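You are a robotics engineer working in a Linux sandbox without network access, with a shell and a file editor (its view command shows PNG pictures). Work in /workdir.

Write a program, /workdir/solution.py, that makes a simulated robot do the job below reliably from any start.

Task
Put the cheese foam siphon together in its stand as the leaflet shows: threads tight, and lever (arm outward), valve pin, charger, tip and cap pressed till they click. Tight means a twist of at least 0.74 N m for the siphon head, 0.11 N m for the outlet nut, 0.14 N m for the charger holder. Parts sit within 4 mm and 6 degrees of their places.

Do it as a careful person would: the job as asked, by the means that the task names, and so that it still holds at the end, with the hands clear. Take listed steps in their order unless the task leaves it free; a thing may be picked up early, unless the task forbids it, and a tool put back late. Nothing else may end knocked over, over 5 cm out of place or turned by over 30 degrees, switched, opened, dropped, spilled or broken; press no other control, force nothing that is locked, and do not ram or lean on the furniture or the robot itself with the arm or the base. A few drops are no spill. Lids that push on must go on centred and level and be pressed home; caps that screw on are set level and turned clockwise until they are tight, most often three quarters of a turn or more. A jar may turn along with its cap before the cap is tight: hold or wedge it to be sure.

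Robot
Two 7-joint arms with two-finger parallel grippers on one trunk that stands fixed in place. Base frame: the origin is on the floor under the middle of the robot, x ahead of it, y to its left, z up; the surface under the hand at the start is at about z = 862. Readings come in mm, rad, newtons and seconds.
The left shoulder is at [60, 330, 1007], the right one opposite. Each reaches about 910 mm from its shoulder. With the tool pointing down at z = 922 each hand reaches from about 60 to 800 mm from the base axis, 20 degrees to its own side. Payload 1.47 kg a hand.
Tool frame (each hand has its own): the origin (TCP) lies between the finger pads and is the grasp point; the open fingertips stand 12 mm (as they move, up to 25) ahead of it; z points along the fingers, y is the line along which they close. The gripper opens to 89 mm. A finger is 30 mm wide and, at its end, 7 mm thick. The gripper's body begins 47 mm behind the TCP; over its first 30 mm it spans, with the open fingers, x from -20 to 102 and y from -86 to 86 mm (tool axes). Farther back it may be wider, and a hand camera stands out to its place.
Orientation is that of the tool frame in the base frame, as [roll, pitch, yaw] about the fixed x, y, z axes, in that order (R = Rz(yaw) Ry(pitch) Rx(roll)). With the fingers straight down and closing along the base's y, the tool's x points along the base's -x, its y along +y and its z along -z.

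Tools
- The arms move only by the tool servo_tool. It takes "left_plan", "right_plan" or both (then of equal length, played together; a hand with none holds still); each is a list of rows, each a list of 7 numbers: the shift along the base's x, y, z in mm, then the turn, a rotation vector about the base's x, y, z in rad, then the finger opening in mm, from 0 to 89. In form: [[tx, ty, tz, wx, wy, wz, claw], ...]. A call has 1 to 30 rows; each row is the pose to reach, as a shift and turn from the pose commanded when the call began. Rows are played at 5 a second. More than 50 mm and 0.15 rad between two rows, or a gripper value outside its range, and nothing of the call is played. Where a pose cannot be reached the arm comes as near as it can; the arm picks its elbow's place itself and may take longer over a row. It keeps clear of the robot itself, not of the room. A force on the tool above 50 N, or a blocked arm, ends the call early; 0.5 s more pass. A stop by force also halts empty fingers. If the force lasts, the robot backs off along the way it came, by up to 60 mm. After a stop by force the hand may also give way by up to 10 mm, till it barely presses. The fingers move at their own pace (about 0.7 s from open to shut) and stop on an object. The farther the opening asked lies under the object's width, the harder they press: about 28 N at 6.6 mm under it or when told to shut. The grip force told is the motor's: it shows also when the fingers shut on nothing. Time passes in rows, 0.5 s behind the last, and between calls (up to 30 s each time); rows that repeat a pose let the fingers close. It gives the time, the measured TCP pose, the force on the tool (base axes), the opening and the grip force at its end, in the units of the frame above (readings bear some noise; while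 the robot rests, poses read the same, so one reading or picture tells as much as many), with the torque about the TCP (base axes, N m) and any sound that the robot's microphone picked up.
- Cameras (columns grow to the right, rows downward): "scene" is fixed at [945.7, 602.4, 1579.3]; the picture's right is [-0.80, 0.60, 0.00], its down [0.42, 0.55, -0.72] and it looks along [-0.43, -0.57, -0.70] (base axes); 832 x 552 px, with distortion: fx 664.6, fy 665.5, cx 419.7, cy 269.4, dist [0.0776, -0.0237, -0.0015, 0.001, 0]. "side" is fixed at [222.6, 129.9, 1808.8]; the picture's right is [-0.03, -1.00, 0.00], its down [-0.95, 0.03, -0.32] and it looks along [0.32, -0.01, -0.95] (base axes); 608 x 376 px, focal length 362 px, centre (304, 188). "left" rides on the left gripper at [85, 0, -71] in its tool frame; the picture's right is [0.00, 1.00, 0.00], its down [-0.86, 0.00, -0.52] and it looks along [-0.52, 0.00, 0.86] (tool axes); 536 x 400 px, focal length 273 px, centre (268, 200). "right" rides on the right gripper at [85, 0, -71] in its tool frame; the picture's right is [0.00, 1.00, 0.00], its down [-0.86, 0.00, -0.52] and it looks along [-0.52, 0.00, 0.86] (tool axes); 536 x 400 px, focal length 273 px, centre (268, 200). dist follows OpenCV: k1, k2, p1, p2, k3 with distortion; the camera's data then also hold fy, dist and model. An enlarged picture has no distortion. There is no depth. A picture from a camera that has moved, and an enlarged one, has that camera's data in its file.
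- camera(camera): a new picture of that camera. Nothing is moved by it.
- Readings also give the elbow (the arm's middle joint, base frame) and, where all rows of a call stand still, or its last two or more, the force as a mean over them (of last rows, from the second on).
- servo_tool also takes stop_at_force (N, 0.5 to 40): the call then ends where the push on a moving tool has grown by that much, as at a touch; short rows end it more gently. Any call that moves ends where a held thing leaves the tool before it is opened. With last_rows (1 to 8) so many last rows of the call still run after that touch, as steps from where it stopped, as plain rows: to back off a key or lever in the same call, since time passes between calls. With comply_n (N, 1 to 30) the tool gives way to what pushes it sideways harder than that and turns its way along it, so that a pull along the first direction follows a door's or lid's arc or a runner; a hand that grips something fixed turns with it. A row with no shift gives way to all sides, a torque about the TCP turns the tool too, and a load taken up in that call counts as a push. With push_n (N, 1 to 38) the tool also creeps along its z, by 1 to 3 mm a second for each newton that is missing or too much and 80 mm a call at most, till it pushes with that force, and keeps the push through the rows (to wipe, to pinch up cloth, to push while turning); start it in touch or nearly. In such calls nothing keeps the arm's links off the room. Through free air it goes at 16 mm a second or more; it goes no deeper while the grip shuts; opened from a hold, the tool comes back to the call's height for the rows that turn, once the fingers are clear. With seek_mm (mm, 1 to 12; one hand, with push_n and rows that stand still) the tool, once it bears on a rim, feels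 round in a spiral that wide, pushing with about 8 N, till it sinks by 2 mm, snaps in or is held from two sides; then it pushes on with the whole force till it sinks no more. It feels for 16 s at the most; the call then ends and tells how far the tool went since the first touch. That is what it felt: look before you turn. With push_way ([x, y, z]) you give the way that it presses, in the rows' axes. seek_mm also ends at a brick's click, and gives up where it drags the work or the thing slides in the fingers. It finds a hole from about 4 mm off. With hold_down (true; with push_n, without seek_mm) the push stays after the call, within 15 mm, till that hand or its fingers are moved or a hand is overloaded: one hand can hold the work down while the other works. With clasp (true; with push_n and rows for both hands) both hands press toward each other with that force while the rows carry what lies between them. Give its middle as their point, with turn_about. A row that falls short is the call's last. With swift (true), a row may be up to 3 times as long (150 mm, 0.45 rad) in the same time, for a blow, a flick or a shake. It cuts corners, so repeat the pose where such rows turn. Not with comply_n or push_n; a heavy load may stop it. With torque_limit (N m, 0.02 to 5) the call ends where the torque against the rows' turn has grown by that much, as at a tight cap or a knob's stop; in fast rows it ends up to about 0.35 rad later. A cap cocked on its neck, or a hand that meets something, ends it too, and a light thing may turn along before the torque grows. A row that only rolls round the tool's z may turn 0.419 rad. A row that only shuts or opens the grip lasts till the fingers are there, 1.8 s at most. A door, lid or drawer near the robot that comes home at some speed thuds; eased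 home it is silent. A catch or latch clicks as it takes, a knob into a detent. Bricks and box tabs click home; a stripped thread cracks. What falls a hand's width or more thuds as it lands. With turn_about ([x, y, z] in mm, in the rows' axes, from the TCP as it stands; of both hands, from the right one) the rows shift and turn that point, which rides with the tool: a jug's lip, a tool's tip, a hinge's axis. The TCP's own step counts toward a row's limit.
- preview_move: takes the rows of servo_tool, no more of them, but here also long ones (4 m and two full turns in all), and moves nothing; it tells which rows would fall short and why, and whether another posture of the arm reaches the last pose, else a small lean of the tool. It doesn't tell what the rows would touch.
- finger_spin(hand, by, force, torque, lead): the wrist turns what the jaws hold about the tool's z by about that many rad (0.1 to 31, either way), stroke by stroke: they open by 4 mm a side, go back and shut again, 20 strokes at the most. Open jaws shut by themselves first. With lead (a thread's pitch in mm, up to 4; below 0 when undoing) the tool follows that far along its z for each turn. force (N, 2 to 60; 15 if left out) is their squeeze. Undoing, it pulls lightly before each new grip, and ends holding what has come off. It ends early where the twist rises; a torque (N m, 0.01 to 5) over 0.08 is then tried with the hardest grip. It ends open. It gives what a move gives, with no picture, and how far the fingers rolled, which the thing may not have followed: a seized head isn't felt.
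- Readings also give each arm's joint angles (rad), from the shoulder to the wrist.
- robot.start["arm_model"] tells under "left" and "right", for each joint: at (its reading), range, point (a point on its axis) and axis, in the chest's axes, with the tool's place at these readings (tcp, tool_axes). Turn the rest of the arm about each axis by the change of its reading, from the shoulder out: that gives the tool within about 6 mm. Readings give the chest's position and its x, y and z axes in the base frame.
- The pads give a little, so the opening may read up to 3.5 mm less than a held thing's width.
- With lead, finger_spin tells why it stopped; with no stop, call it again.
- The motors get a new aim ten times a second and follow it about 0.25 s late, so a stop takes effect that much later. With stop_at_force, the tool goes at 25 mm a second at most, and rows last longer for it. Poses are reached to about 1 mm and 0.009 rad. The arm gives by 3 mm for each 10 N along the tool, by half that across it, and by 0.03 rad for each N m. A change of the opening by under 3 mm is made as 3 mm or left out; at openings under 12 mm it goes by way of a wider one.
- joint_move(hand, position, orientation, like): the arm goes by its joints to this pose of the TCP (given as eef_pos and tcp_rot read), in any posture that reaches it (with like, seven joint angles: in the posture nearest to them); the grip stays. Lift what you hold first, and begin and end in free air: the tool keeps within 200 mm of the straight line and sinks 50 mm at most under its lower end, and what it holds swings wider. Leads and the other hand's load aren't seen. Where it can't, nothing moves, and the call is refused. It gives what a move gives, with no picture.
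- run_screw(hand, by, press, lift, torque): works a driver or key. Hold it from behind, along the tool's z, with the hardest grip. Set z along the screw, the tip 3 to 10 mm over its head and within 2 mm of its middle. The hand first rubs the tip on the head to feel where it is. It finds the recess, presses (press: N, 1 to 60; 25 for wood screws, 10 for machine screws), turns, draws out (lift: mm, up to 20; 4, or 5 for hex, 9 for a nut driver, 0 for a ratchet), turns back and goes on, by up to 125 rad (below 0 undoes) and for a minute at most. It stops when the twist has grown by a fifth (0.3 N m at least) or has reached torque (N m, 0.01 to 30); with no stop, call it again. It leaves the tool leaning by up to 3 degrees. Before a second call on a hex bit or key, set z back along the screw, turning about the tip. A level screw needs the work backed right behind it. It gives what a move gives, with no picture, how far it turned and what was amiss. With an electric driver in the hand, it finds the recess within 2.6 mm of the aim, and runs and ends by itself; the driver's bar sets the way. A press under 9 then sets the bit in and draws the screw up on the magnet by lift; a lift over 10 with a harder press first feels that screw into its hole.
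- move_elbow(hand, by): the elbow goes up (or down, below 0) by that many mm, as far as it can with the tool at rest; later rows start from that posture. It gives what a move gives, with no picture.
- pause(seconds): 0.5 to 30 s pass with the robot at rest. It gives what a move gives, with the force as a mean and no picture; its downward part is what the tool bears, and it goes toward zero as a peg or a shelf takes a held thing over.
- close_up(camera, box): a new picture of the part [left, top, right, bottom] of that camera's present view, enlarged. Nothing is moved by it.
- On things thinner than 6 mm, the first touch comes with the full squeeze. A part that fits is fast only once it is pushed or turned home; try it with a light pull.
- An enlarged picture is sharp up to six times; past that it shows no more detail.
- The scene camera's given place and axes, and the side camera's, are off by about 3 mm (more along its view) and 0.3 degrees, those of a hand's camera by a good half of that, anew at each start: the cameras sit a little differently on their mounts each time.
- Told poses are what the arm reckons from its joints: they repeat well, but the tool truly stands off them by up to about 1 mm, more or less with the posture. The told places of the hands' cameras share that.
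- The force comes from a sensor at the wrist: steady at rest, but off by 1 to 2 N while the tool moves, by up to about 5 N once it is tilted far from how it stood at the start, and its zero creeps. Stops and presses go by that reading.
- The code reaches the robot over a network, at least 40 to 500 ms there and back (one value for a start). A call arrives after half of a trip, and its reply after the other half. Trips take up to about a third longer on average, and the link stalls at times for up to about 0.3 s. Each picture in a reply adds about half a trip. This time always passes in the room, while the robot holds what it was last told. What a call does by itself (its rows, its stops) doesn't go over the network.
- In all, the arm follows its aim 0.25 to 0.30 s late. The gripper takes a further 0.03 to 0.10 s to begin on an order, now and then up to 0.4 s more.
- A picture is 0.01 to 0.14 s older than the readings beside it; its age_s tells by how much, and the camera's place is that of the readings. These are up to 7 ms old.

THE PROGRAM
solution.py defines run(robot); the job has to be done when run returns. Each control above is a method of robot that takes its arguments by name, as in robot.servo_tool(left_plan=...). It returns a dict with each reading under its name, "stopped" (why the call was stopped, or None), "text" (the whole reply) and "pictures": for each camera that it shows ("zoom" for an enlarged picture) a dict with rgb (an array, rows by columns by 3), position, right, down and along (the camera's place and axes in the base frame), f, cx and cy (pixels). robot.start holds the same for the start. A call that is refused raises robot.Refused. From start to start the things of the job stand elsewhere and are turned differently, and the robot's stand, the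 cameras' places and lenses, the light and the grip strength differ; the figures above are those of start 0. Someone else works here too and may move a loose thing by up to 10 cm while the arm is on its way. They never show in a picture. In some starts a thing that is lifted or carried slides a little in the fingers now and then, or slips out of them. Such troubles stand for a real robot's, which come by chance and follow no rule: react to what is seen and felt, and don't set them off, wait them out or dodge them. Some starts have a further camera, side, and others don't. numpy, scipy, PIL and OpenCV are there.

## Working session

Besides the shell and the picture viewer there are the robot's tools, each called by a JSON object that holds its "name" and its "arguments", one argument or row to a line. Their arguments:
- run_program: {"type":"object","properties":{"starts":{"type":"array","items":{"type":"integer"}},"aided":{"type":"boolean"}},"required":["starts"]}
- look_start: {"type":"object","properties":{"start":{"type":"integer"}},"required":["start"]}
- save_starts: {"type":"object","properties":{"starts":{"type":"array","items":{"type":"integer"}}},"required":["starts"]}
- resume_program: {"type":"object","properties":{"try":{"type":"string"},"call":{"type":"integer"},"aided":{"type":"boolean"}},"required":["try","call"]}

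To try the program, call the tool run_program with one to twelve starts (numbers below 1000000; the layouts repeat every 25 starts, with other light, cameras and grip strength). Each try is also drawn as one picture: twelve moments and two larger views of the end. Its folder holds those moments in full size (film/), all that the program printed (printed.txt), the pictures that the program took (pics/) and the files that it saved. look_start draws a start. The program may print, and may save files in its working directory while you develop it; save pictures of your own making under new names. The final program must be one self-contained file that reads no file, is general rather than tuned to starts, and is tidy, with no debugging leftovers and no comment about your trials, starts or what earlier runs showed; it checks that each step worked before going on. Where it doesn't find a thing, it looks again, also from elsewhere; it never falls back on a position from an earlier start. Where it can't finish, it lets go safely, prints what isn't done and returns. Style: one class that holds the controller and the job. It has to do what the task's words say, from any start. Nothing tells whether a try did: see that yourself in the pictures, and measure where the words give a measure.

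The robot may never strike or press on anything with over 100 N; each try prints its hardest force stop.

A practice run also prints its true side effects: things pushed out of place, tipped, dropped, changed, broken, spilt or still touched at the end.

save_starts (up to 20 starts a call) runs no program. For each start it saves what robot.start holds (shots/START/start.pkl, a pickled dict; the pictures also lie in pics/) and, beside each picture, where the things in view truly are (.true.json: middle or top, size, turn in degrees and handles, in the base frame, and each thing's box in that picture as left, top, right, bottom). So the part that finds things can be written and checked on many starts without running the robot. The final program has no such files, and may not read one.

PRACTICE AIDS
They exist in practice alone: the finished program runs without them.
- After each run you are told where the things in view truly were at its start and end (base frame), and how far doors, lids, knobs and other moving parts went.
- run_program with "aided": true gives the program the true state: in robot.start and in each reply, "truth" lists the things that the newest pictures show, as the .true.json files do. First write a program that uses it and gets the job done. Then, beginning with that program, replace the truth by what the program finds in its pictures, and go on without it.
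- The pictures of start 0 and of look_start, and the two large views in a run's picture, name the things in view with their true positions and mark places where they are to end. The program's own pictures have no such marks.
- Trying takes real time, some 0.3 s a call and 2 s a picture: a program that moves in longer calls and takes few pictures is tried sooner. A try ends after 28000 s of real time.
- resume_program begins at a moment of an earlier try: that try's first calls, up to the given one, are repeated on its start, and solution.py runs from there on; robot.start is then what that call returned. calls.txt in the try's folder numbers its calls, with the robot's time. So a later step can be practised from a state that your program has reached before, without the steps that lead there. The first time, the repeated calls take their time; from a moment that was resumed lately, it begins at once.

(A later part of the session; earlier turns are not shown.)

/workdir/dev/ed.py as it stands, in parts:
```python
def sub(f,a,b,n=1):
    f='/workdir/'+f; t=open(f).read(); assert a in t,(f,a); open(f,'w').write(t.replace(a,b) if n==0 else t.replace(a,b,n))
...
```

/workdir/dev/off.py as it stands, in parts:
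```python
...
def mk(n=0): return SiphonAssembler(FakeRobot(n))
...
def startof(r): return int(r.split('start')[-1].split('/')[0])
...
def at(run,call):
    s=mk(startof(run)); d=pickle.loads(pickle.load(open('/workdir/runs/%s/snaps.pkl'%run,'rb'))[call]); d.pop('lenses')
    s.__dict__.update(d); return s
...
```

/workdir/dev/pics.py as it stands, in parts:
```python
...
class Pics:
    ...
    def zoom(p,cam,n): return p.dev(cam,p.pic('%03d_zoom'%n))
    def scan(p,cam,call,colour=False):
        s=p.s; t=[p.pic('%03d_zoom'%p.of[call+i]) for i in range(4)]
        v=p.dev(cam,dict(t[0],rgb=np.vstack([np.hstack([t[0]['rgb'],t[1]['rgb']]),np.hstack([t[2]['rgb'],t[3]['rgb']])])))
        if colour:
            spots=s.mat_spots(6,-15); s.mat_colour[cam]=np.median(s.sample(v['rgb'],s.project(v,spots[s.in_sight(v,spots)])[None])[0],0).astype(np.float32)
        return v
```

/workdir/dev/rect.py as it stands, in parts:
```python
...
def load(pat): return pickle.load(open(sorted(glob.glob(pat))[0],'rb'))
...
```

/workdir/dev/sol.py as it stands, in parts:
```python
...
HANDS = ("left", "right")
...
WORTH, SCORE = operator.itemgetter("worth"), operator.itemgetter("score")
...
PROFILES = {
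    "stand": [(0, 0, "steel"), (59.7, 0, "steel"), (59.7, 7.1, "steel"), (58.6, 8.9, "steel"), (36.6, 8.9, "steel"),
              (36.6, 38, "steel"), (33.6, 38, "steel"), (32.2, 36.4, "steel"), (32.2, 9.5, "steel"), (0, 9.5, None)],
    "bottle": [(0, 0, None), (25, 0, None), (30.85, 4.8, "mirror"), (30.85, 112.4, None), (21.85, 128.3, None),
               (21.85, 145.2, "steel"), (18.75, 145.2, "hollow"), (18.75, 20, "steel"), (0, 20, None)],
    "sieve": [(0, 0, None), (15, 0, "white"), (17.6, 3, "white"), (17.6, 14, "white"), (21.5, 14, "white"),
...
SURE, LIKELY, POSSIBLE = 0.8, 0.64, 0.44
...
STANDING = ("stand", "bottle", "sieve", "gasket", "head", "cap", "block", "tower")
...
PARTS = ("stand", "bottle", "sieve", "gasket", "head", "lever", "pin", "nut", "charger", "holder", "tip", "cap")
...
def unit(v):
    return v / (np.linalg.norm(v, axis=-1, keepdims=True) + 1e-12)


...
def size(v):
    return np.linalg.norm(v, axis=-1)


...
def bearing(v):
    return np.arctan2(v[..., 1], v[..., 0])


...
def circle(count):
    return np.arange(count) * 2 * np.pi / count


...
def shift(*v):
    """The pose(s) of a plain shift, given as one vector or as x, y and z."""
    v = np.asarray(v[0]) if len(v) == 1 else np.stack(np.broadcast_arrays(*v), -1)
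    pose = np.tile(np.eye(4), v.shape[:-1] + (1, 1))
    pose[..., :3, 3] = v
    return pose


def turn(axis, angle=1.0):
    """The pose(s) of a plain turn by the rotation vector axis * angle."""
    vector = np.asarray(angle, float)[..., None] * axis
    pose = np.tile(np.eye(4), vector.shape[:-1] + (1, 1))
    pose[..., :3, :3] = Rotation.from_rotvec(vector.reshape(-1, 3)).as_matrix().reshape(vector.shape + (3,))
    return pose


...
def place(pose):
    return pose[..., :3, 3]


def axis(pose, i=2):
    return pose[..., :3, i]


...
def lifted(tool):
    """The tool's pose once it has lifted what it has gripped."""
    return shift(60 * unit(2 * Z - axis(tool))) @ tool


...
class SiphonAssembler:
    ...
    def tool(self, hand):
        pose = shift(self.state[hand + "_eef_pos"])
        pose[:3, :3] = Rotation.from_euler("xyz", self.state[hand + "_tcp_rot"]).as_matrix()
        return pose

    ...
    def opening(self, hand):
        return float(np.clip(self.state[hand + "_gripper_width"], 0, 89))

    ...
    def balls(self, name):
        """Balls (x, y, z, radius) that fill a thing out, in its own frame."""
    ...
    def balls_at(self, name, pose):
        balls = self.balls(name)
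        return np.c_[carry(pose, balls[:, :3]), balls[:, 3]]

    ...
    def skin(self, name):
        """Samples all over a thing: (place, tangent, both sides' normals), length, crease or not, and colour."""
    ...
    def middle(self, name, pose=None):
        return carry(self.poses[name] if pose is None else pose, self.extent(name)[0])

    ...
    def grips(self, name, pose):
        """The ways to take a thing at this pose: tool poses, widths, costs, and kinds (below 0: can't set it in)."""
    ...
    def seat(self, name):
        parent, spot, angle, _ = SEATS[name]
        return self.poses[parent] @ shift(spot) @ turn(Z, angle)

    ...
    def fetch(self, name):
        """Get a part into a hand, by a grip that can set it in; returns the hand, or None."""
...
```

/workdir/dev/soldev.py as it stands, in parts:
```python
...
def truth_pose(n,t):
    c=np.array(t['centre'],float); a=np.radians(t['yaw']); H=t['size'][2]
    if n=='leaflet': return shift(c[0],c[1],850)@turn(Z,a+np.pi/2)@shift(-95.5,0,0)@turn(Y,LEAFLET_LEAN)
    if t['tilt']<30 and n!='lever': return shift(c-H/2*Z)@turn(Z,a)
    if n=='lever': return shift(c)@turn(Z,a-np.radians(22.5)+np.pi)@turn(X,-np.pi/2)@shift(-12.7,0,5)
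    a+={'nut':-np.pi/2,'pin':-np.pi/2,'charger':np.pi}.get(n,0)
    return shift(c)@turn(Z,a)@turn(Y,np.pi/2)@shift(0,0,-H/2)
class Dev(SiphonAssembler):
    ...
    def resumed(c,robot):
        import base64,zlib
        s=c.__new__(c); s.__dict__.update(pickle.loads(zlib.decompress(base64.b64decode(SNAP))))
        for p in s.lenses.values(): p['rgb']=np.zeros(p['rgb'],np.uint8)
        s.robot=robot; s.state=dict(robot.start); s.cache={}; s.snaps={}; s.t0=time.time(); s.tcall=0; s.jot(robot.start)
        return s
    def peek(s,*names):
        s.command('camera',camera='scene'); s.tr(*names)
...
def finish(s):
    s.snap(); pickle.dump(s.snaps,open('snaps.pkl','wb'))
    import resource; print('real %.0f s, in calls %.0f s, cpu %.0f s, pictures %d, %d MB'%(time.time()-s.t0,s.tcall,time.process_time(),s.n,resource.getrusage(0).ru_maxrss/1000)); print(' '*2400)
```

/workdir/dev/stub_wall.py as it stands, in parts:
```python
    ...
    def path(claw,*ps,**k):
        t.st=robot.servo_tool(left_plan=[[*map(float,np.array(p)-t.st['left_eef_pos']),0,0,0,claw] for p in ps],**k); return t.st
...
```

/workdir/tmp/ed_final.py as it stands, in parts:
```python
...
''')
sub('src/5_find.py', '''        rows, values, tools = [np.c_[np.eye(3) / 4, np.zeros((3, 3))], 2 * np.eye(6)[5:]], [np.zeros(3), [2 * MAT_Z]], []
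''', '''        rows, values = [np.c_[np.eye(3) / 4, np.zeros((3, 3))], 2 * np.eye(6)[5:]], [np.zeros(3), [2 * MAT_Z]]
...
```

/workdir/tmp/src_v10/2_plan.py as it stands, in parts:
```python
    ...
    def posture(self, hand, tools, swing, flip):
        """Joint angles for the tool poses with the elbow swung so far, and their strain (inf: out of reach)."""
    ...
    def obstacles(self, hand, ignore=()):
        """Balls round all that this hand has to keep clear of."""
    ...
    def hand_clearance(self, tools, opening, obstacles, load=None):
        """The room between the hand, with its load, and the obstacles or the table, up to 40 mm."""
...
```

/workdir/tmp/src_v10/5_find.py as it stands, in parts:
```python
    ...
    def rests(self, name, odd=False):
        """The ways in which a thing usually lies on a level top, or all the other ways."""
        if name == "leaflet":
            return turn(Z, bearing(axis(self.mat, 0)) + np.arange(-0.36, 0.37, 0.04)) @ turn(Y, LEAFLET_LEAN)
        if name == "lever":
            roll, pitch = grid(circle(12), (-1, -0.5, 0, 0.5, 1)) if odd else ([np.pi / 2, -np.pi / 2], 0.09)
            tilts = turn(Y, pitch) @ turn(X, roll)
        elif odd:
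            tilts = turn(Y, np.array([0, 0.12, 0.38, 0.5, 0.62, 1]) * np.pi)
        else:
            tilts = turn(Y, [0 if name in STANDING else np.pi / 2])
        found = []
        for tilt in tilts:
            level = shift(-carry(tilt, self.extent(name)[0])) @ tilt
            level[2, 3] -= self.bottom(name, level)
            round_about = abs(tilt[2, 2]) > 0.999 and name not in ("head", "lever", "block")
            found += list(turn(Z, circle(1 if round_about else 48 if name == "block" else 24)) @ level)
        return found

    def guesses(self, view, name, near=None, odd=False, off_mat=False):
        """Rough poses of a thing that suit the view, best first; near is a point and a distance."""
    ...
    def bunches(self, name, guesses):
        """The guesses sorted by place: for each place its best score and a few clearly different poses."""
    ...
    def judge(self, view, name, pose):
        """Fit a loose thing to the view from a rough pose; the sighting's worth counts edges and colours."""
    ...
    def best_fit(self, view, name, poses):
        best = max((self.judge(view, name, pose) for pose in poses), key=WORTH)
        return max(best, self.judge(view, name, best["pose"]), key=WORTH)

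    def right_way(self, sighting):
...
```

View /workdir/tmp/m2.jpg

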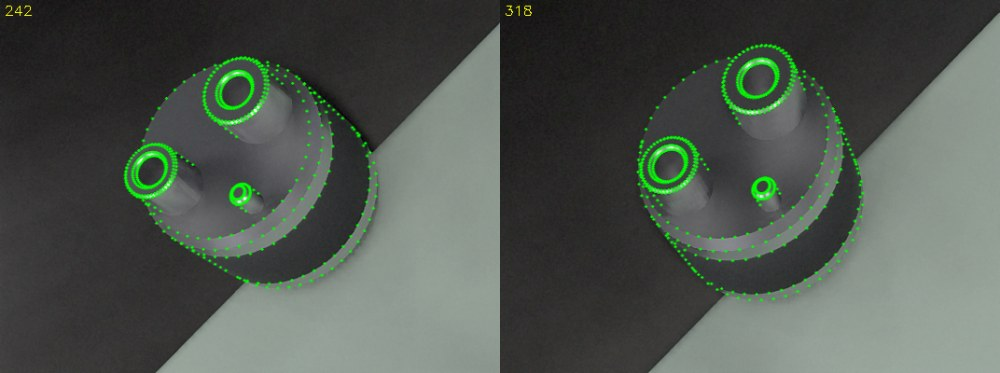

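```bash
cd /workdir && python - <<'E'
import sys; sys.path.insert(0,'dev')
from ed import sub
sub('src/5_find.py','''            round_about = abs(tilt[2, 2]) > 0.999 and name not in ("head", "lever", "block")
''','''            round_about = abs(tilt[2, 2]) > 0.999 and name not in ("lever", "block") and (odd or name != "head")
''')
sub('src/5_find.py','''        best = max((self.judge(view, name, pose) for pose in poses), key=WORTH)
        return max(best, self.judge(view, name, best["pose"]), key=WORTH)
''','''        """The best sighting from these rough poses; a head that fits poorly is also tried turned about its axis."""
        best = max((self.judge(view, name, pose) for pose in poses), key=WORTH)
        for count in (24, 1) if name == "head" and LIKELY / 2 < best["worth"] < SURE else (1,):
            best = max(best, *(self.judge(view, name, best["pose"] @ spin) for spin in turn(Z, circle(count))),
                       key=WORTH)
        return best
''')
E
dev/mk e7
cat > dev/t_297.py <<'E'
from pics import *
np.set_printoptions(precision=2,suppress=True,linewidth=170)
p=Pics('083_start297'); s=p.s
p.scan('left',13,True); p.scan('right',19,True)
T=np.array([757,282,880.])
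for call,zn in ((196,242),(270,318)):
 v=p.scan('left',call)
 for odd,off in ((0,0),(0,1),(1,0),(1,1)):
  for k,(sc,ps) in enumerate(s.bunches('head',s.guesses(v,'head',odd=odd,off_mat=off))[:8]):
    m=s.middle('head',ps[0])
    if size((m-T)[:2])<30:
        z=p.zoom('left',zn); t=time.time()
        f=s.best_fit(z,'head',ps[:12 if odd else 5])
        print(odd,off,k,round(sc,2),m.round(),len(ps),'fit worth %.2f score %.2f weakest %.2f'%(f['worth'],f['score'],f['weakest']),s.middle('head',f['pose']),axis(f['pose']),'%.1fs'%(time.time()-t))
        if odd: print('      ',[(*axis(q).round(1).tolist(),round(float(s.judge(z,'head',q)['worth']),2)) for q in ps[:12]])
E
cat > dev/craft.py <<'E'
# craft.py: a state for resuming a try that has no snapshots
from pics import *
def craft(run,call,things,nbuilt,extra=None,scans=(13,19),lost=None):
    p=Pics(run); s=p.s
    p.scan('left',scans[0],True); p.scan('right',scans[1],True)
    g=s.bunches('leaflet',s.guesses(p.scan('left',6),'leaflet'))
    s.poses['leaflet']=s.best_fit(p.zoom('left',p.of[10]),'leaflet',g[0][1][:5])['pose']
    for n,(x,y,z,a) in things.items():
        H=max(c[1] for c in PROFILES[n]) if n not in('block','head') else {'block':31,'head':44}[n]
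        s.poses[n]=truth_pose(n,dict(centre=(x,y,z),yaw=a,size=(0,0,H),tilt=0 if n in STANDING else 90))
    s.built=['stand']; s.site=place(s.poses['stand'])
    for n in PARTS[1:nbuilt]:
        s.poses[n]=s.seat(n)@turn(Z,np.radians(things[n][3]-things['stand'][3]) if n in things else 0); s.built.append(n)
    s.done=list(s.built); s.poses.update(extra or {}); s.lost=lost or {}
    d={k:v for k,v in s.__dict__.items() if k not in('robot','state','cache','lenses')}
    d['lenses']={c:dict(q,rgb=q['rgb'].shape) for c,q in s.lenses.items()}
    d['mount']=mk(startof(run)).mount
    d.update(truth={},n=0,calls=call,tag='',claw={h:0.0 for h in HANDS})
    pickle.dump({call:pickle.dumps(d)},open('/workdir/runs/%s/snaps.pkl'%run,'wb'))
if __name__=='__main__':
    P=pickle.load(open('/workdir/tmp/s292.pkl','rb'))[0]
    craft('083_start292',320,dict(stand=(440,-81,881,-131),head=(439,-82,1025,82),pin=(314,-59,866,-18),nut=(595,220,873,-60),charger=(501,-223,876,-21),holder=(507,151,875,32),tip=(400,40,872,-31),cap=(344,-12,871,-54),block=(554,-161,878,-127)),5,{'lever':P[367]})
    craft('083_start297',193,dict(stand=(370,-23,881,-65),lever=(521,-238,868,-171),pin=(633,190,866,-90),nut=(632,12,873,-64),charger=(466,-110,871,163),holder=(540,-41,875,144),tip=(620,-124,871,114),cap=(655,-59,871,-132),block=(476,-193,878,-135)),4,lost={'head':shift(732,182,862)@turn(Z,-0.94)})
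E
cat > dev/e14.py <<'E'
def run(robot):
    s=Dev.resumed(robot)
    for h in HANDS: s.aimed[h]=place(s.tool(h)); s.claw[h]=s.opening(h)
    s.look_elsewhere=lambda name: False
    try:
        name=PARTS[len(s.done)]
        print('fetch ->',s.fetch(name)); s.peek(name)
    except Exception: traceback.print_exc(file=sys.stdout)
    finish(s)
E
cd dev && (python t_297.py > ../tmp/o2 2>&1 & python craft.py; wait); cat ../tmp/o2; cd ..; dev/mk e14 083_start292 320
```

```text
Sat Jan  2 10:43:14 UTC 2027
0 0 0 0.27 [754. 276. 884.] 45 fit worth 0.29 score 0.16 weakest 0.15 [757.99 283.49 875.02] [ 0. -0.  1.] 0.3s
0 1 0 0.3 [760. 288. 872.] 22 fit worth 0.29 score 0.16 weakest 0.14 [758.4  283.88 874.1 ] [0. 0. 1.] 0.3s
1 0 0 0.49 [750. 272. 884.] 128 fit worth 1.02 score 0.56 weakest 0.51 [757.45 283.28 881.98] [0.23 0.23 0.95] 1.4s
       [(0.0, 0.0, -1.0, 0.27), (0.0, 0.0, -1.0, 0.34), (0.0, 0.4, 0.9, 0.23), (-0.4, 0.0, 0.9, 0.24), (0.0, 0.4, 0.9, 0.19), (-0.4, 0.0, 0.9, 0.22), (0.4, 0.1, 0.9, 0.22), (0.4, 0.1, 0.9, 0.5), (-0.2, 0.3, 0.9, 0.21), (-0.0, -0.4, 0.9, 0.28), (0.9, 0.0, -0.4, 0.2), (-0.1, -0.4, 0.9, 0.31)]
1 1 0 0.47 [757. 285. 872.] 85 fit worth 1.02 score 0.56 weakest 0.51 [757.45 283.28 881.99] [0.23 0.23 0.95] 1.4s
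       [(0.0, 0.0, -1.0, 0.28), (0.2, 0.3, 0.9, 0.55), (0.0, 0.0, 1.0, 0.2), (-0.1, 0.4, 0.9, 0.21), (0.2, 0.9, -0.4, 0.23), (0.4, 0.0, 0.9, 0.21), (0.3, -0.3, 0.9, 0.15), (0.7, 0.7, -0.4, 0.34), (0.3, 0.2, 0.9, 0.55), (-0.3, 0.3, 0.9, 0.19), (0.9, 0.0, -0.4, 0.21), (-0.4, 0.0, 0.9, 0.18)]
1 1 1 0.3 [772. 301. 881.] 41 fit worth 0.19 score 0.10 weakest 0.07 [773.42 299.21 880.76] [ 0.62  0.64 -0.45] 0.5s
       [(0.7, 0.7, -0.4, 0.19), (-0.7, -0.7, 0.4, 0.19), (0.0, 0.0, 1.0, 0.13), (0.1, -0.4, 0.9, 0.14), (-0.4, 0.0, 0.9, 0.12), (0.2, 0.9, -0.4, 0.11), (-0.1, -0.4, 0.9, 0.18), (-0.5, -0.9, 0.0, 0.1), (-0.9, -0.5, 0.0, 0.15), (-0.9, 0.2, 0.4, 0.13), (-0.3, -0.2, 0.9, 0.16), (-0.7, -0.7, 0.0, 0.12)]
0 0 0 0.34 [757. 279. 872.] 41 fit worth 0.25 score 0.14 weakest 0.13 [753.95 281.41 885.02] [-0.  0.  1.] 0.3s
0 1 0 0.33 [760. 282. 872.] 11 fit worth 0.29 score 0.16 weakest 0.14 [758.82 284.95 872.9 ] [0. 0. 1.] 0.3s
0 1 7 0.1 [785. 288. 872.] 7 fit worth 0.18 score 0.10 weakest 0.09 [776.69 292.49 874.35] [0. 0. 1.] 0.3s
1 0 0 0.54 [754. 282. 872.] 70 fit worth 0.41 score 0.23 weakest 0.15 [751.07 280.   890.69] [-0.29 -0.02  0.96] 1.5s
       [(0.0, 0.0, -1.0, 0.31), (0.0, 0.0, -1.0, 0.27), (-0.2, -0.3, 0.9, 0.26), (-0.2, 0.3, 0.9, 0.15), (0.0, 0.4, 0.9, 0.2), (0.0, 0.4, 0.9, 0.15), (-0.2, 0.3, 0.9, 0.18), (-0.3, -0.3, 0.9, 0.29), (0.0, 0.0, 1.0, 0.16), (-0.4, 0.1, 0.9, 0.33), (0.4, -0.1, 0.9, 0.2), (-0.1, -0.4, 0.9, 0.22)]
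1 0 1 0.41 [747. 276. 893.] 88 fit worth 0.40 score 0.22 weakest 0.14 [751.51 279.97 889.84] [-0.28 -0.02  0.96] 0.5s
       [(0.0, 0.4, 0.9, 0.18), (0.0, 0.0, 1.0, 0.21), (-0.5, 0.8, 0.4, 0.2), (0.7, -0.7, -0.4, 0.22), (-0.1, -0.4, 0.9, 0.26), (0.4, -0.1, 0.9, 0.18), (0.2, -0.3, 0.9, 0.18), (-0.5, 0.8, 0.4, 0.18), (-0.4, 0.0, 0.9, 0.28), (0.3, 0.2, 0.9, 0.23), (-0.2, 0.3, 0.9, 0.11), (-0.8, 0.5, 0.4, 0.17)]
1 1 0 0.47 [760. 282. 872.] 190 fit worth 0.96 score 0.53 weakest 0.50 [757.52 283.8  881.78] [0.23 0.23 0.95] 1.4s
       [(0.0, 0.0, 1.0, 0.22), (0.0, 0.0, -1.0, 0.3), (0.2, 0.3, 0.9, 0.54), (0.4, 0.1, 0.9, 0.54), (-0.1, 0.4, 0.9, 0.18), (0.4, -0.1, 0.9, 0.22), (0.0, 0.0, -1.0, 0.25), (-0.3, 0.3, 0.9, 0.33), (0.9, 0.2, -0.4, 0.27), (0.3, -0.3, 0.9, 0.14), (-0.4, 0.1, 0.9, 0.2), (0.7, 0.7, -0.4, 0.23)]
1 1 2 0.28 [772. 307. 881.] 20 fit worth 0.23 score 0.12 weakest 0.09 [775.59 292.16 881.69] [ 0.81  0.45 -0.37] 0.4s
       [(0.5, 0.8, -0.4, 0.11), (-0.9, 0.0, 0.4, 0.11), (-0.8, -0.5, 0.4, 0.13), (0.8, 0.5, -0.4, 0.22), (0.2, 0.9, -0.4, 0.18), (1.0, 0.3, 0.0, 0.14), (-0.7, 0.7, 0.0, 0.13), (-0.7, -0.7, 0.0, 0.12), (-0.9, -0.2, -0.4, 0.17), (-0.2, 0.9, -0.4, 0.14), (0.7, -0.7, 0.0, 0.08), (1.0, 0.0, 0.0, 0.12)]
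1 1 3 0.28 [747. 294. 885.] 19 fit worth 0.21 score 0.11 weakest 0.09 [751.96 286.78 884.58] [-0.5   0.78  0.38] 0.5s
       [(-0.9, 0.2, 0.4, 0.09), (-0.9, -0.2, 0.4, 0.17), (-0.2, 0.9, 0.4, 0.13), (0.7, 0.7, 0.4, 0.14), (-0.7, -0.7, 0.4, 0.17), (0.9, 0.0, 0.4, 0.04), (-0.3, -0.2, 0.9, 0.08), (-0.8, 0.5, 0.4, 0.19), (-0.5, 0.8, 0.4, 0.2), (0.0, 0.9, -0.4, 0.15), (0.5, 0.8, 0.4, 0.13), (-0.9, 0.2, 0.4, 0.16)]
1 1 4 0.27 [782. 272. 881.] 9 fit worth 0.14 score 0.08 weakest 0.04 [772.46 282.63 881.71] [-0.26 -0.87 -0.41] 0.3s
       [(0.8, -0.5, -0.4, 0.13), (0.9, 0.0, -0.4, 0.09), (-0.9, -0.2, -0.4, 0.14), (-0.9, -0.2, 0.4, 0.11), (-0.8, 0.5, 0.4, 0.08), (-0.7, -0.7, -0.4, 0.05), (-0.2, -0.9, -0.4, 0.14), (-0.9, 0.0, 0.4, 0.13), (-0.5, -0.8, -0.4, 0.05)]
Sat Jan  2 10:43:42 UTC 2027
```

{"name": "resume_program", "arguments": {
  "try": "083_start292",
  "call": 320,
  "aided": true
}}

```text
start 292: the program crashed; ended at 653 s after 0 calls; force stops 0; side effects: none; picture: runs/084_start292/film.png
truly, at the start (base frame, mm): siphon stand middle [671.0, 95.0, 881.0], turned -130.0 degrees; siphon bottle middle [833.0, 158.0, 934.0], turned 92.0 degrees; neck sieve middle [460.0, 56.0, 871.0], turned 106.0 degrees; head gasket middle [655.0, 297.0, 867.0], turned 99.0 degrees; siphon head middle [770.0, 264.0, 884.0], turned -43.0 degrees; siphon lever middle [816.0, 58.0, 868.0], turned -50.0 degrees; brass valve pin middle [314.0, -59.0, 866.0], turned -18.0 degrees; outlet nut middle [595.0, 220.0, 873.0], turned -60.0 degrees; gas charger middle [501.0, -223.0, 876.0], turned -21.0 degrees; charger holder middle [427.0, -80.0, 875.0], turned -34.0 degrees; foam tip middle [569.0, 58.0, 871.0], turned 55.0 degrees; tip cap middle [634.0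, -8.0, 871.0], turned -83.0 degrees; small drying block middle [554.0, -161.0, 878.0], turned -127.0 degrees
truly, at the end (base frame, mm): siphon stand middle [440.0, -81.0, 881.0], turned -131.0 degrees; siphon bottle middle [439.0, -82.0, 942.0], turned -78.0 degrees; neck sieve middle [439.0, -83.0, 1010.0], turned 82.0 degrees; head gasket middle [439.0, -83.0, 1018.0], turned 55.0 degrees; siphon head middle [439.0, -82.0, 1025.0], turned 82.0 degrees; siphon lever middle [816.0, 58.0, 868.0], turned -50.0 degrees; brass valve pin middle [314.0, -59.0, 866.0], turned -18.0 degrees; outlet nut middle [595.0, 220.0, 873.0], turned -60.0 degrees; gas charger middle [501.0, -223.0, 876.0], turned -21.0 degrees; charger holder middle [507.0, 151.0, 875.0], turned 32.0 degrees; foam tip middle [400.0, 40.0, 872.0], turned -31.0 degrees; tip cap middle [344.0, -12.0, 871.0], turned -54.0 degrees; small drying block middle [554.0, -161.0, 878.0], turned -127.0 degrees; leaflet middle [799.0, -242.0, 983.0], turned -145.0 degrees
  > plan_pick lever (inf, None, None, None)  
~~~~~ lever call 320 real 0
  > plan_pick lever (np.float64(7.248467555771013), 'left', np.int64(44840), 16)  
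Traceback (most recent call last):
  File "solution.py", line 2342, in run
    print('fetch ->',s.fetch(name)); s.peek(name)
                     ~~~~~~~^^^^^^
  File "solution.py", line 2324, in wrapper
    try: r=getattr(SiphonAssembler,_m)(s,*a)
           ~~~~~~~~~~~~~~~~~~~~~~~~~~~^^^^^^
  File "solution.py", line 1642, in fetch
    if not self.relay(name) and hand is None and self.locate(name):
           ~~~~~~~~~~^^^^^^
  File "solution.py", line 2324, in wrapper
    try: r=getattr(SiphonAssembler,_m)(s,*a)
           ~~~~~~~~~~~~~~~~~~~~~~~~~~~^^^^^^
  File "solution.py", line 1621, in relay
    if self.pick(name, hand, index, gap) and upside_down(*self.held[hand]):
       ~~~~~~~~~^^^^^^^^^^^^^^^^^^^^^^^^
  File "solution.py", line 2324, in wrapper
    try: r=getattr(SiphonAssembler,_m)(s,*a)
           ~~~~~~~~~~~~~~~~~~~~~~~~~~~^^^^^^
  File "solution.py", line 1501, in pick
    if (not self.set_jaws(hand, min(width + gap, 89))
            ~~~~~~~~~~~~~^^^^^^^^^^^^^^^^^^^^^^^^^^^^
  File "solution.py", line 695, in set_jaws
    self.nudge(hand, claw=opening)
    ~~~~~~~~~~^^^^^^^^^^^^^^^^^^^^
  File "solution.py", line 368, in nudge
    reply = self.command("servo_tool", **{hand + "_plan": rows}, **options)
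  File "solution.py", line 2276, in command
    s.snap(); t=time.time(); s.calls+=1
    ~~~~~~^^
  File "solution.py", line 2256, in snap
    s.snaps[s.calls]=pickle.dumps(d)
                     ~~~~~~~~~~~~^^^
AttributeError: Can't get local object 'run.<locals>.<lambda>'
Traceback (most recent call last):
  File "solution.py", line 2344, in run
    finish(s)
    ~~~~~~^^^
  File "solution.py", line 2334, in finish
    s.snap(); pickle.dump(s.snaps,open('snaps.pkl','wb'))
    ~~~~~~^^
  File "solution.py", line 2256, in snap
    s.snaps[s.calls]=pickle.dumps(d)
                     ~~~~~~~~~~~~^^^
AttributeError: Can't get local object 'run.<locals>.<lambda>'
```

```bash
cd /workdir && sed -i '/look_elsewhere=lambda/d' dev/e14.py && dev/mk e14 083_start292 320
```

```text
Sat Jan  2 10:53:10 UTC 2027
```

{"name": "resume_program", "arguments": {
  "try": "083_start292",
  "call": 320,
  "aided": true
}}

```text
start 292: the program ran to its end; ended at 732 s after 42 calls; force stops 0; side effects: none; picture: runs/085_start292/film.png
truly, at the start (base frame, mm): siphon stand middle [671.0, 95.0, 881.0], turned -130.0 degrees; siphon bottle middle [833.0, 158.0, 934.0], turned 92.0 degrees; neck sieve middle [460.0, 56.0, 871.0], turned 106.0 degrees; head gasket middle [655.0, 297.0, 867.0], turned 99.0 degrees; siphon head middle [770.0, 264.0, 884.0], turned -43.0 degrees; siphon lever middle [816.0, 58.0, 868.0], turned -50.0 degrees; brass valve pin middle [314.0, -59.0, 866.0], turned -18.0 degrees; outlet nut middle [595.0, 220.0, 873.0], turned -60.0 degrees; gas charger middle [501.0, -223.0, 876.0], turned -21.0 degrees; charger holder middle [427.0, -80.0, 875.0], turned -34.0 degrees; foam tip middle [569.0, 58.0, 871.0], turned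 55.0 degrees; tip cap middle [634.0, -8.0, 871.0], turned -83.0 degrees; small drying block middle [554.0, -161.0, 878.0], turned -127.0 degrees
truly, at the end (base frame, mm): siphon stand middle [440.0, -81.0, 881.0], turned -131.0 degrees; siphon bottle middle [439.0, -82.0, 942.0], turned -78.0 degrees; siphon head middle [439.0, -82.0, 1025.0], turned 82.0 degrees; siphon lever middle [831.0, 64.0, 868.0], turned -36.0 degrees; brass valve pin middle [314.0, -59.0, 866.0], turned -18.0 degrees; outlet nut middle [595.0, 220.0, 873.0], turned -60.0 degrees; gas charger middle [501.0, -223.0, 876.0], turned -21.0 degrees; charger holder middle [507.0, 151.0, 875.0], turned 32.0 degrees; foam tip middle [400.0, 40.0, 872.0], turned -31.0 degrees; tip cap middle [344.0, -12.0, 871.0], turned -54.0 degrees; leaflet middle [799.0, -242.0, 983.0], turned -145.0 degrees; small drying block middle [554.0, -161.0, 878.0], turned -127.0 degrees
.0, 868.0] yaw -36.0 tilt 93 [857.0, 878.0]
real 52 s, in calls 40 s, cpu 13 s, pictures 7, 171 MB
```

```bash
cd /workdir && cut -c1-210 runs/085_start292/printed.txt | grep -v '^ *$' | head -80
```

```text
  > plan_pick lever (inf, None, None, None)  
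~~~~~ lever call 320 real 0
  > plan_pick lever (np.float64(7.248467555771013), 'left', np.int64(44840), 16)  
#321 t656 set_jaws<pick l 0,0,0 r0.00 c26 -> 472,-51,1097.3 F -0.3,0,-1.7 M -0.08,0.07,0.04 w25.9 g0 (2s)
#322 t658 pick<relay l jm [783.  56. 945.] q [ 0.4  0.8 -0.   1.   0.   0.8 -0.9] 
   seen lever v1 worth 0.91 score 0.65 shown 0.98 [818.7  59.6 868.1] err [3.7 2.3 0.1] tilt 93/93
#324 t661 close_in<pick l 11.4,-4.3,-27.2 r0.01 c26 stop=6 -> 794.2,52.4,917.9 F -0.3,0,-1.6 M -0.03,-0.12,0.05 w25.9 g0 (1s)
#325 t663 close_in<pick l 9.2,-2.9,-19.7 r0.00 c26 stop=6 -> 803.7,49.3,898.8 F -0.6,0.1,-1.1 M -0.04,-0.13,0.05 w25.9 g0 (1s)
#326 t664 close_in<pick l 0.9,-0.2,-3.3 r0.00 c26 stop=6 -> 804.3,48.4,896 F -0.4,0.2,-1.5 M -0.05,-0.13,0.04 w25.9 g0 (1s)
#327 t666 close_in<pick l 0,0,0 r0.00 c0 -> 804.2,48.4,896.1 F -0.7,0.1,0.2 M -0.03,-0.16,0.05 w0 g22 (1s)
#328 t668 pick<relay l 0,0,0 r0.00 c26 -> 804,48.6,896 F -0.4,-0.2,-1.7 M -0.02,-0.15,0.05 w25.9 g0 (1s)
#329 t670 pick<relay l -21.9,7.3,49.9 r0.00 c26 -> 782.3,55.9,945.9 F -0.4,0,-1.1 M -0.03,-0.11,0.04 w25.9 g0 (1s)
  > pick lever False FAILED 
#330 t672 set_jaws<overlook l 0,0,0 r0.00 c89 -> 782.4,56,945.6 F -0.3,0,-1.4 M -0.03,-0.11,0.04 w88.8 g0 (1s)
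#331 t674 overlook<examine l jm [779.  82. 998.] q [ 0.3  0.7 -0.   1.2  0.2  0.8 -0.3] 
   seen lever v2 worth 0.97 score 0.70 shown 1.00 [824.2  63.4 866.4] err [ 2.1  4.2 -1.6] tilt 92/93
  > examine lever True  
  > plan_pick lever (np.float64(7.514739584128385), 'left', np.int64(49862), 16)  
#333 t676 set_jaws<pick l 0,0,0 r0.00 c26 -> 778.6,81.5,998.5 F -0.4,0.2,-1.3 M -0.07,-0.13,0.04 w25.7 g0 (1s)
#334 t679 pick<relay l jm [784.  68. 971.] q [ 0.4  0.8 -0.   1.1  0.1  0.8  1. ] 
#335 t682 pick<relay l jm [789.  57. 945.] q [ 0.4  0.9 -0.   1.  -0.1  0.9  2.4] 
   seen lever v3 worth 1.01 score 0.73 shown 1.00 [821.9  59.3 865.9] err [-0.1  0.1 -2.1] tilt 93/93
#337 t684 close_in<pick l 8.5,-6,-27 r0.00 c26 stop=6 -> 796.5,51,919.2 F -0.3,0.3,-1.3 M -0.06,-0.1,0.03 w25.7 g0 (1s)
#338 t686 close_in<pick l 9.8,-2,-21 r0.01 c26 stop=6 -> 807,49.8,898 F -0.4,0.2,-1.2 M -0.04,-0.12,0.03 w25.7 g0 (1s)
#339 t688 close_in<pick l 0.5,-1.1,-2.5 r0.00 c26 stop=6 -> 806.7,48.2,894.9 F -0.3,0.1,-1.3 M -0.04,-0.11,0.04 w25.7 g0 (1s)
#340 t690 close_in<pick l 0,0,0 r0.00 c0 -> 806.9,47.9,895.8 F -0.7,0,0.3 M -0.04,-0.13,0.03 w0 g22 (1s)
#341 t691 pick<relay l 0,0,0 r0.00 c26 -> 806.8,47.7,894.8 F -0.6,0,-1.3 M -0.02,-0.14,0.05 w25.9 g0 (1s)
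#342 t692 pick<relay l -22.4,5.5,49.9 r0.00 c26 -> 784.9,53.6,944.8 F -0.3,0.3,-1.3 M -0.05,-0.1,0.02 w25.9 g0 (1s)
  > pick lever False FAILED 
#343 t694 set_jaws<overlook l 0,0,0 r0.00 c89 -> 785,53.6,944.8 F -0.4,0,-1.5 M -0.03,-0.14,0.04 w88.3 g0 (1s)
#344 t697 overlook<examine l jm [783.  67. 971.] q [ 0.4  0.8 -0.   1.1  0.   0.8  1. ] 
#345 t699 overlook<examine l jm [781.  83. 998.] q [ 0.3  0.7  0.   1.2  0.1  0.8 -0.3] 
   seen lever v4 worth 0.96 score 0.69 shown 1.00 [825.8  64.3 866.3] err [ 2.7  3.1 -1.8] tilt 91/93
  > examine lever True  
  > plan_pick lever (np.float64(9.419601861899945), 'left', np.int64(44768), 16)  
#347 t702 set_jaws<pick l 0,0,0 r0.00 c26 -> 780.5,82.7,998.2 F -0.6,-0.2,-1.5 M -0.03,-0.16,0.07 w26.5 g0 (1s)
#348 t704 pick<relay l jm [788.  63. 945.] q [ 0.3  0.8  0.   1.  -0.1  0.8 -0.7] 
   seen lever v5 worth 0.91 score 0.66 shown 1.00 [826.6  63.5 868.3] err [3.5 2.3 0.4] tilt 93/93
#350 t707 close_in<pick l 13.8,-3.6,-27.4 r0.01 c26 stop=6 -> 801.6,59.3,917.6 F -0.5,-0.1,-1.4 M 0.01,-0.16,0.06 w26.5 g0 (1s)
#351 t709 close_in<pick l 8.2,-1.2,-20.2 r0.00 c26 stop=6 -> 809.7,58,897.7 F -0.5,0.2,-1.2 M -0.03,-0.13,0.03 w26.5 g0 (1s)
#352 t711 close_in<pick l 1.4,-0.1,-3 r0.01 c26 stop=6 -> 811.2,58.6,894.3 F -0.6,0.1,-1.5 M -0.03,-0.17,0.04 w26.5 g0 (1s)
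#353 t712 close_in<pick l 0,0,0 r0.00 c0 -> 811.3,58.4,894.6 F -0.6,0.1,-1.1 M -0.04,-0.15,0.04 w0 g21 (1s)
#354 t713 pick<relay l 0,0,0 r0.00 c26 -> 811.2,58.5,894.4 F -0.7,-0.1,-1.1 M 0,-0.15,0.05 w25.9 g0 (1s)
#355 t715 pick<relay l -22.6,4.7,49.9 r0.00 c26 -> 788,63,943.3 F -0.5,0,-1.5 M -0.02,-0.14,0.04 w25.9 g0 (1s)
  > pick lever False FAILED 
#356 t716 set_jaws<overlook l 0,0,0 r0.00 c89 -> 788.2,62.9,944.4 F -0.4,0.2,-1.2 M -0.05,-0.12,0.03 w88.8 g0 (1s)
#357 t718 overlook<examine l jm [787.  86. 998.] q [ 0.3  0.7  0.   1.1  0.1  0.8 -0.3] 
   seen lever v6 worth 0.97 score 0.70 shown 1.00 [832.8  67.  865.9] err [ 2.6  3.9 -2. ] tilt 92/93
  > examine lever True  
  > plan_pick lever (np.float64(7.554151859032361), 'left', np.int64(11180), 16)  
#359 t724 set_jaws<pick l 0,0,0 r0.00 c24 -> 786.8,85.5,997.8 F -0.6,0,-1.5 M -0.06,-0.17,0.05 w24.3 g0 (2s)
#360 t727 pick<relay l jm [788.  68. 938.] q [ 0.7  0.9 -0.5  1.1 -0.2  0.8 -1.5] 
   seen lever v7 worth 0.83 score 0.69 shown 1.00 [833.7  63.6 868.3] err [3.5 0.5 0.3] tilt 93/93
  > pick lever False FAILED 
  > plan_pick lever (inf, None, None, None)  
  > relay lever False FAILED 
  > plan_pick lever (inf, None, None, None)  
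~~~~~ lever call 361 real 47
  > plan_pick lever (inf, None, None, None)  
  > relay lever False FAILED 
  > plan_pick lever (inf, None, None, None)  
~~~~~ lever call 361 real 48
  > plan_pick lever (inf, None, None, None)  
  > relay lever False FAILED 
  > plan_pick lever (inf, None, None, None)  
~~~~~ lever call 361 real 49
  > plan_pick lever (inf, None, None, None)  
  > relay lever False FAILED 
  > plan_pick lever (inf, None, None, None)  
  > fetch lever None FAILED 
fetch -> None
      truth lever [831.0, 64.0, 868.0] yaw -36.0 tilt 93 [857.0, 878.0]
real 52 s, in calls 40 s, cpu 13 s, pictures 7, 171 MB
```

```bash
cd /workdir/dev && cat > t_292c.py <<'E'
from pics import *
np.set_printoptions(precision=2,suppress=True,linewidth=170)
s=at('083_start292',320)
P=pickle.load(open('/workdir/tmp/s292.pkl','rb'))[0]
for n in (367,392):
  pose=s.poses['lever']=P[n]
  tools,w,cs,k=s.grips('lever',pose); H=(abs(k)-1)//120
  rad=unit((s.middle('lever')-s.shoulder['left'])*(X+Y)); print(n,'reach',size((s.middle('lever')-s.shoulder['left'])[:2]),'radial',np.degrees(bearing(rad)))
  for h in range(6):
    c=np.flatnonzero((H==h)&np.isfinite(cs))
    if not len(c): print(h,'none'); continue
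    routes=tools[c,None]@shift(0,0,(-55,0,-20,0)); routes[:,1]=lifted(routes[:,1])
    st=np.min([s.posture('left',routes,sw,fl)[1].max(-1) for sw in (0,-.35,.35,-.7,.7) for fl in (1,-1)],0)
    ok=np.isfinite(st)
    print('handle',h,'usable',len(c),'postures',ok.sum(),'ydirs',np.unique((np.degrees(bearing(axis(tools[c],1)))%180).round(-1)),'tilts',np.unique(np.degrees(np.arccos(-tools[c,2,2])).round(-1)))
    if ok.any():
        cl=s.hand_clearance(tools[c[ok]],w[c[0]]+7,s.obstacles('left',('right',)))
        print('    clearance max',cl.max(), 'n>0.5',(cl>.5).sum())
        for i in np.argsort(-cl)[:3]: print('      ',cl[i].round(1),cs[c[ok]][i].round(1),st[ok][i].round(1),axis(tools[c[ok]][i]),axis(tools[c[ok]][i],1))
E
python t_292c.py; sed -n 1,46p ../src/2_plan.py
```

```text
367 reach 805.5023741201097 radial -19.60035274089803
handle 0 usable 48 postures 2 ydirs [130.] tilts [ 0. 10. 30. 40. 50. 60.]
    clearance max 2.9549493757653638 n>0.5 2
       3.0 3.7 1.5 [ 0.67  0.54 -0.5 ] [ 0.63 -0.78  0.  ]
       3.0 5.1 1.5 [ 0.67  0.54 -0.5 ] [ 0.63 -0.78  0.  ]
handle 1 usable 34 postures 0 ydirs [130.] tilts [ 0. 10. 30. 40. 50. 60.]
handle 2 usable 83 postures 0 ydirs [20.] tilts [ 0. 10. 20. 30. 50. 60.]
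handle 3 usable 48 postures 0 ydirs [80.] tilts [ 0. 10. 30. 40. 60. nan]
4 none
handle 5 usable 254 postures 8 ydirs [20.] tilts [ 0. 10. 20. 30. 40. 50. 60. 80.]
    clearance max 1.4143153145392442 n>0.5 8
       1.4 3.9 1.2 [ 0.4  -0.13 -0.91] [-0.88 -0.32 -0.34]
       1.4 4.1 1.4 [ 0.4  -0.13 -0.91] [-0.88 -0.32 -0.34]
       1.4 4.1 1.4 [ 0.4  -0.13 -0.91] [0.88 0.32 0.34]
392 reach 813.3456908819976 radial -18.859239706420567
handle 0 usable 48 postures 0 ydirs [140.] tilts [ 0. 10. 30. 40. 50. 60.]
handle 1 usable 34 postures 0 ydirs [140.] tilts [ 0. 10. 30. 40. 50. 60.]
handle 2 usable 83 postures 0 ydirs [30.] tilts [10. 20. 30. 40. 50. 60. nan]
handle 3 usable 48 postures 0 ydirs [90.] tilts [10. 30. 40. 60. nan]
4 none
handle 5 usable 254 postures 0 ydirs [30.] tilts [10. 20. 30. 40. 50. 60. 80. nan]
    # ------------------------------------------------------------------ postures, clearance and paths

    def links(self, hand, joints):
        """The tool's pose and the places of elbow and wrist at these joint angles."""
        q = np.moveaxis(joints * JOINT_SIGNS[hand], -1, 0)
        elbow = shift(self.shoulder[hand]) @ turn(Z, q[0]) @ turn(Y, q[1]) @ turn(Z, q[2]) @ shift(UPPER_ARM)
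        wrist = elbow @ turn(Y, q[3]) @ shift(FOREARM)
        return wrist @ turn(Z, q[4]) @ turn(Y, q[5]) @ shift(WRIST) @ turn(Z, q[6] + np.pi), place(elbow), place(wrist)

    def posture(self, hand, tools, swing, flip):
        """Joint angles for the tool poses with the elbow swung so far, and their strain (inf: out of reach)."""
        upper, fore = size(UPPER_ARM), size(FOREARM)
        kinks = np.arctan2(UPPER_ARM[0], UPPER_ARM[2]), np.arctan2(-FOREARM[0], FOREARM[2])
        z = axis(tools)
        back = place(tools) - WRIST[2] * z - self.shoulder[hand]
        x6 = flip * unit(np.cross(np.cross(back - upper * Z, z), z))
        for _ in range(9):
            wrist = back - WRIST[0] * x6
            span, out = size(wrist)[..., None], unit(wrist)
            along = np.clip((upper ** 2 - fore ** 2 + span ** 2) / (2 * span), -upper, upper)
            up = unit(Z - out * out[..., 2:])
            bend = np.cos(swing) * up + np.sin(swing) * np.cross(out, up)
            elbow = along * out + np.sqrt(upper ** 2 - along ** 2) * bend
            y4, lower = np.cross(bend, out), unit(wrist - elbow)
            z4 = np.cos(kinks[1]) * lower + np.sin(kinks[1]) * np.cross(y4, lower)
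            y6 = flip * unit(np.cross(z4, z))
            unsettled = size(np.cross(y6, z) - x6)
            x6 = unit(0.3 * x6 + np.cross(y6, z))
        x4 = np.cross(y4, z4)
        q4 = sum(kinks) + np.arccos(np.clip(dot(unit(elbow), lower), -1, 1))
        x3 = np.cos(q4)[..., None] * x4 + np.sin(q4)[..., None] * z4
        z3 = np.cross(x3, y4)
        side = np.where(x3[..., 2] > 0, -1, 1)
        q = np.stack([bearing(side[..., None] * z3), side * np.arccos(np.clip(z3[..., 2], -1, 1)),
                      np.arctan2(side * y4[..., 2], -side * x3[..., 2]), q4,
                      np.arctan2(-dot(y6, x4), dot(y6, y4)), np.arctan2(dot(np.cross(z4, z), y6), dot(z4, z)),
                      np.arctan2(-dot(axis(tools, 0), y6), -dot(axis(tools, 0), x6))], -1) * JOINT_SIGNS[hand]
        spare = np.minimum(q - self.limits[hand][:, 0], self.limits[hand][:, 1] - q).min(-1)
        span = span[..., 0]
        strain = (0.5 * swing ** 2 + 4 * np.maximum(0.5 - spare, 0) + 4 * np.maximum(0.6 - abs(q[..., 5]), 0)
                  + np.maximum(span - 600, 0) / 25 + np.maximum(280 - span, 0) / 50
                  + 2 * np.maximum(q[..., 5] - 2.3, 0) + (q[..., 5] < 0) + 5 * np.maximum(-q[..., 5] - 0.7, 0)
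                  + np.maximum(160 - size(wrist[..., :2]), 0) / 50
                  + np.maximum(-np.sign(self.shoulder[hand][1]) * wrist[..., 1] - wrist[..., 0] - 30, 0) / 80)
        good = (unsettled < 0.02) & (spare > 0.12) & (span < 638) & (span > 210) & (abs(q[..., 5]) > 0.25)
        return q, np.where(good & (q[..., 5] < 2.7) & (elbow[..., 2] > 40), strain, np.inf)/workdir/dev/t_292c.py:15: RuntimeWarning: invalid value encountered in arccos
  print('handle',h,'usable',len(c),'postures',ok.sum(),'ydirs',np.unique((np.degrees(bearing(axis(tools[c],1)))%180).round(-1)),'tilts',np.unique(np.degrees(np.arccos(-tools[c,2,2])).round(-1)))
```

```bash
cd /workdir/dev && cat > t_292d.py <<'E'
from pics import *
np.set_printoptions(precision=2,suppress=True,linewidth=170)
s=at('083_start292',320)
P=pickle.load(open('/workdir/tmp/s292.pkl','rb'))[0]
pose=s.poses['lever']=P[367]
tools,w,cs,k=s.grips('lever',pose); H=(abs(k)-1)//120
c=np.flatnonzero((H==3)&np.isfinite(cs)); print(np.unique(axis(tools[c]).round(2),axis=0))
hc=s.hand_clearance; s.hand_clearance=lambda t,*a:np.ones(len(t))
tools,w,cs,k=s.grips('lever',pose)
c=np.flatnonzero((H==3)&np.isfinite(cs))
routes=tools[c,None]@shift(0,0,(-55,0,-20,0)); routes[:,1]=lifted(routes[:,1])
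st=np.min([s.posture('left',routes,sw,fl)[1].max(-1) for sw in (0,-.35,.35,-.7,.7) for fl in (1,-1)],0)
c,st=c[np.isfinite(st)],st[np.isfinite(st)]
a=hc(tools[c],46.7+3,s.balls_at('lever',pose)); b=hc(tools[c],46.7+3,s.balls_at('lever',shift(0,0,500)@pose))
for i in np.argsort(-a)[:14]: print(a[i].round(1),b[i].round(1),cs[c[i]].round(1),st[i].round(1),axis(tools[c[i]]),axis(tools[c[i]],1),(abs(k[c[i]])-1)%5-2)
B=s.balls('lever'); d=axis(turn(Y,-0.983)); t=(B[:,:3]-(31.9,0,-16.8))@d; print((t-B[:,3]).min(),(t+B[:,3]).max())
F=s.skin('lever')[0][:,0]; t=(F-(31.9,0,-16.8))@d; print(t.min(),t.max())
E
python t_292d.py
```

```text
[[-0.84  0.22 -0.5 ]
 [-0.68  0.18 -0.71]
 [-0.48  0.12 -0.87]
 [-0.25  0.06 -0.97]
 [-0.    0.   -1.  ]
 [ 0.25 -0.06 -0.97]]Traceback (most recent call last):
  File "/workdir/dev/t_292d.py", line 14, in <module>
    a=hc(tools[c],46.7+3,s.balls_at('lever',pose)); b=hc(tools[c],46.7+3,s.balls_at('lever',shift(0,0,500)@pose))
  File "/workdir/dev/soldev.py", line 503, in hand_clearance
    low, high = corners.min((0, 1)), corners.max((0, 1))
                ~~~~~~~~~~~^^^^^^^^
    return umr_minimum(a, axis, None, out, keepdims, initial, where)
ValueError: zero-size array to reduction operation minimum which has no identity
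```

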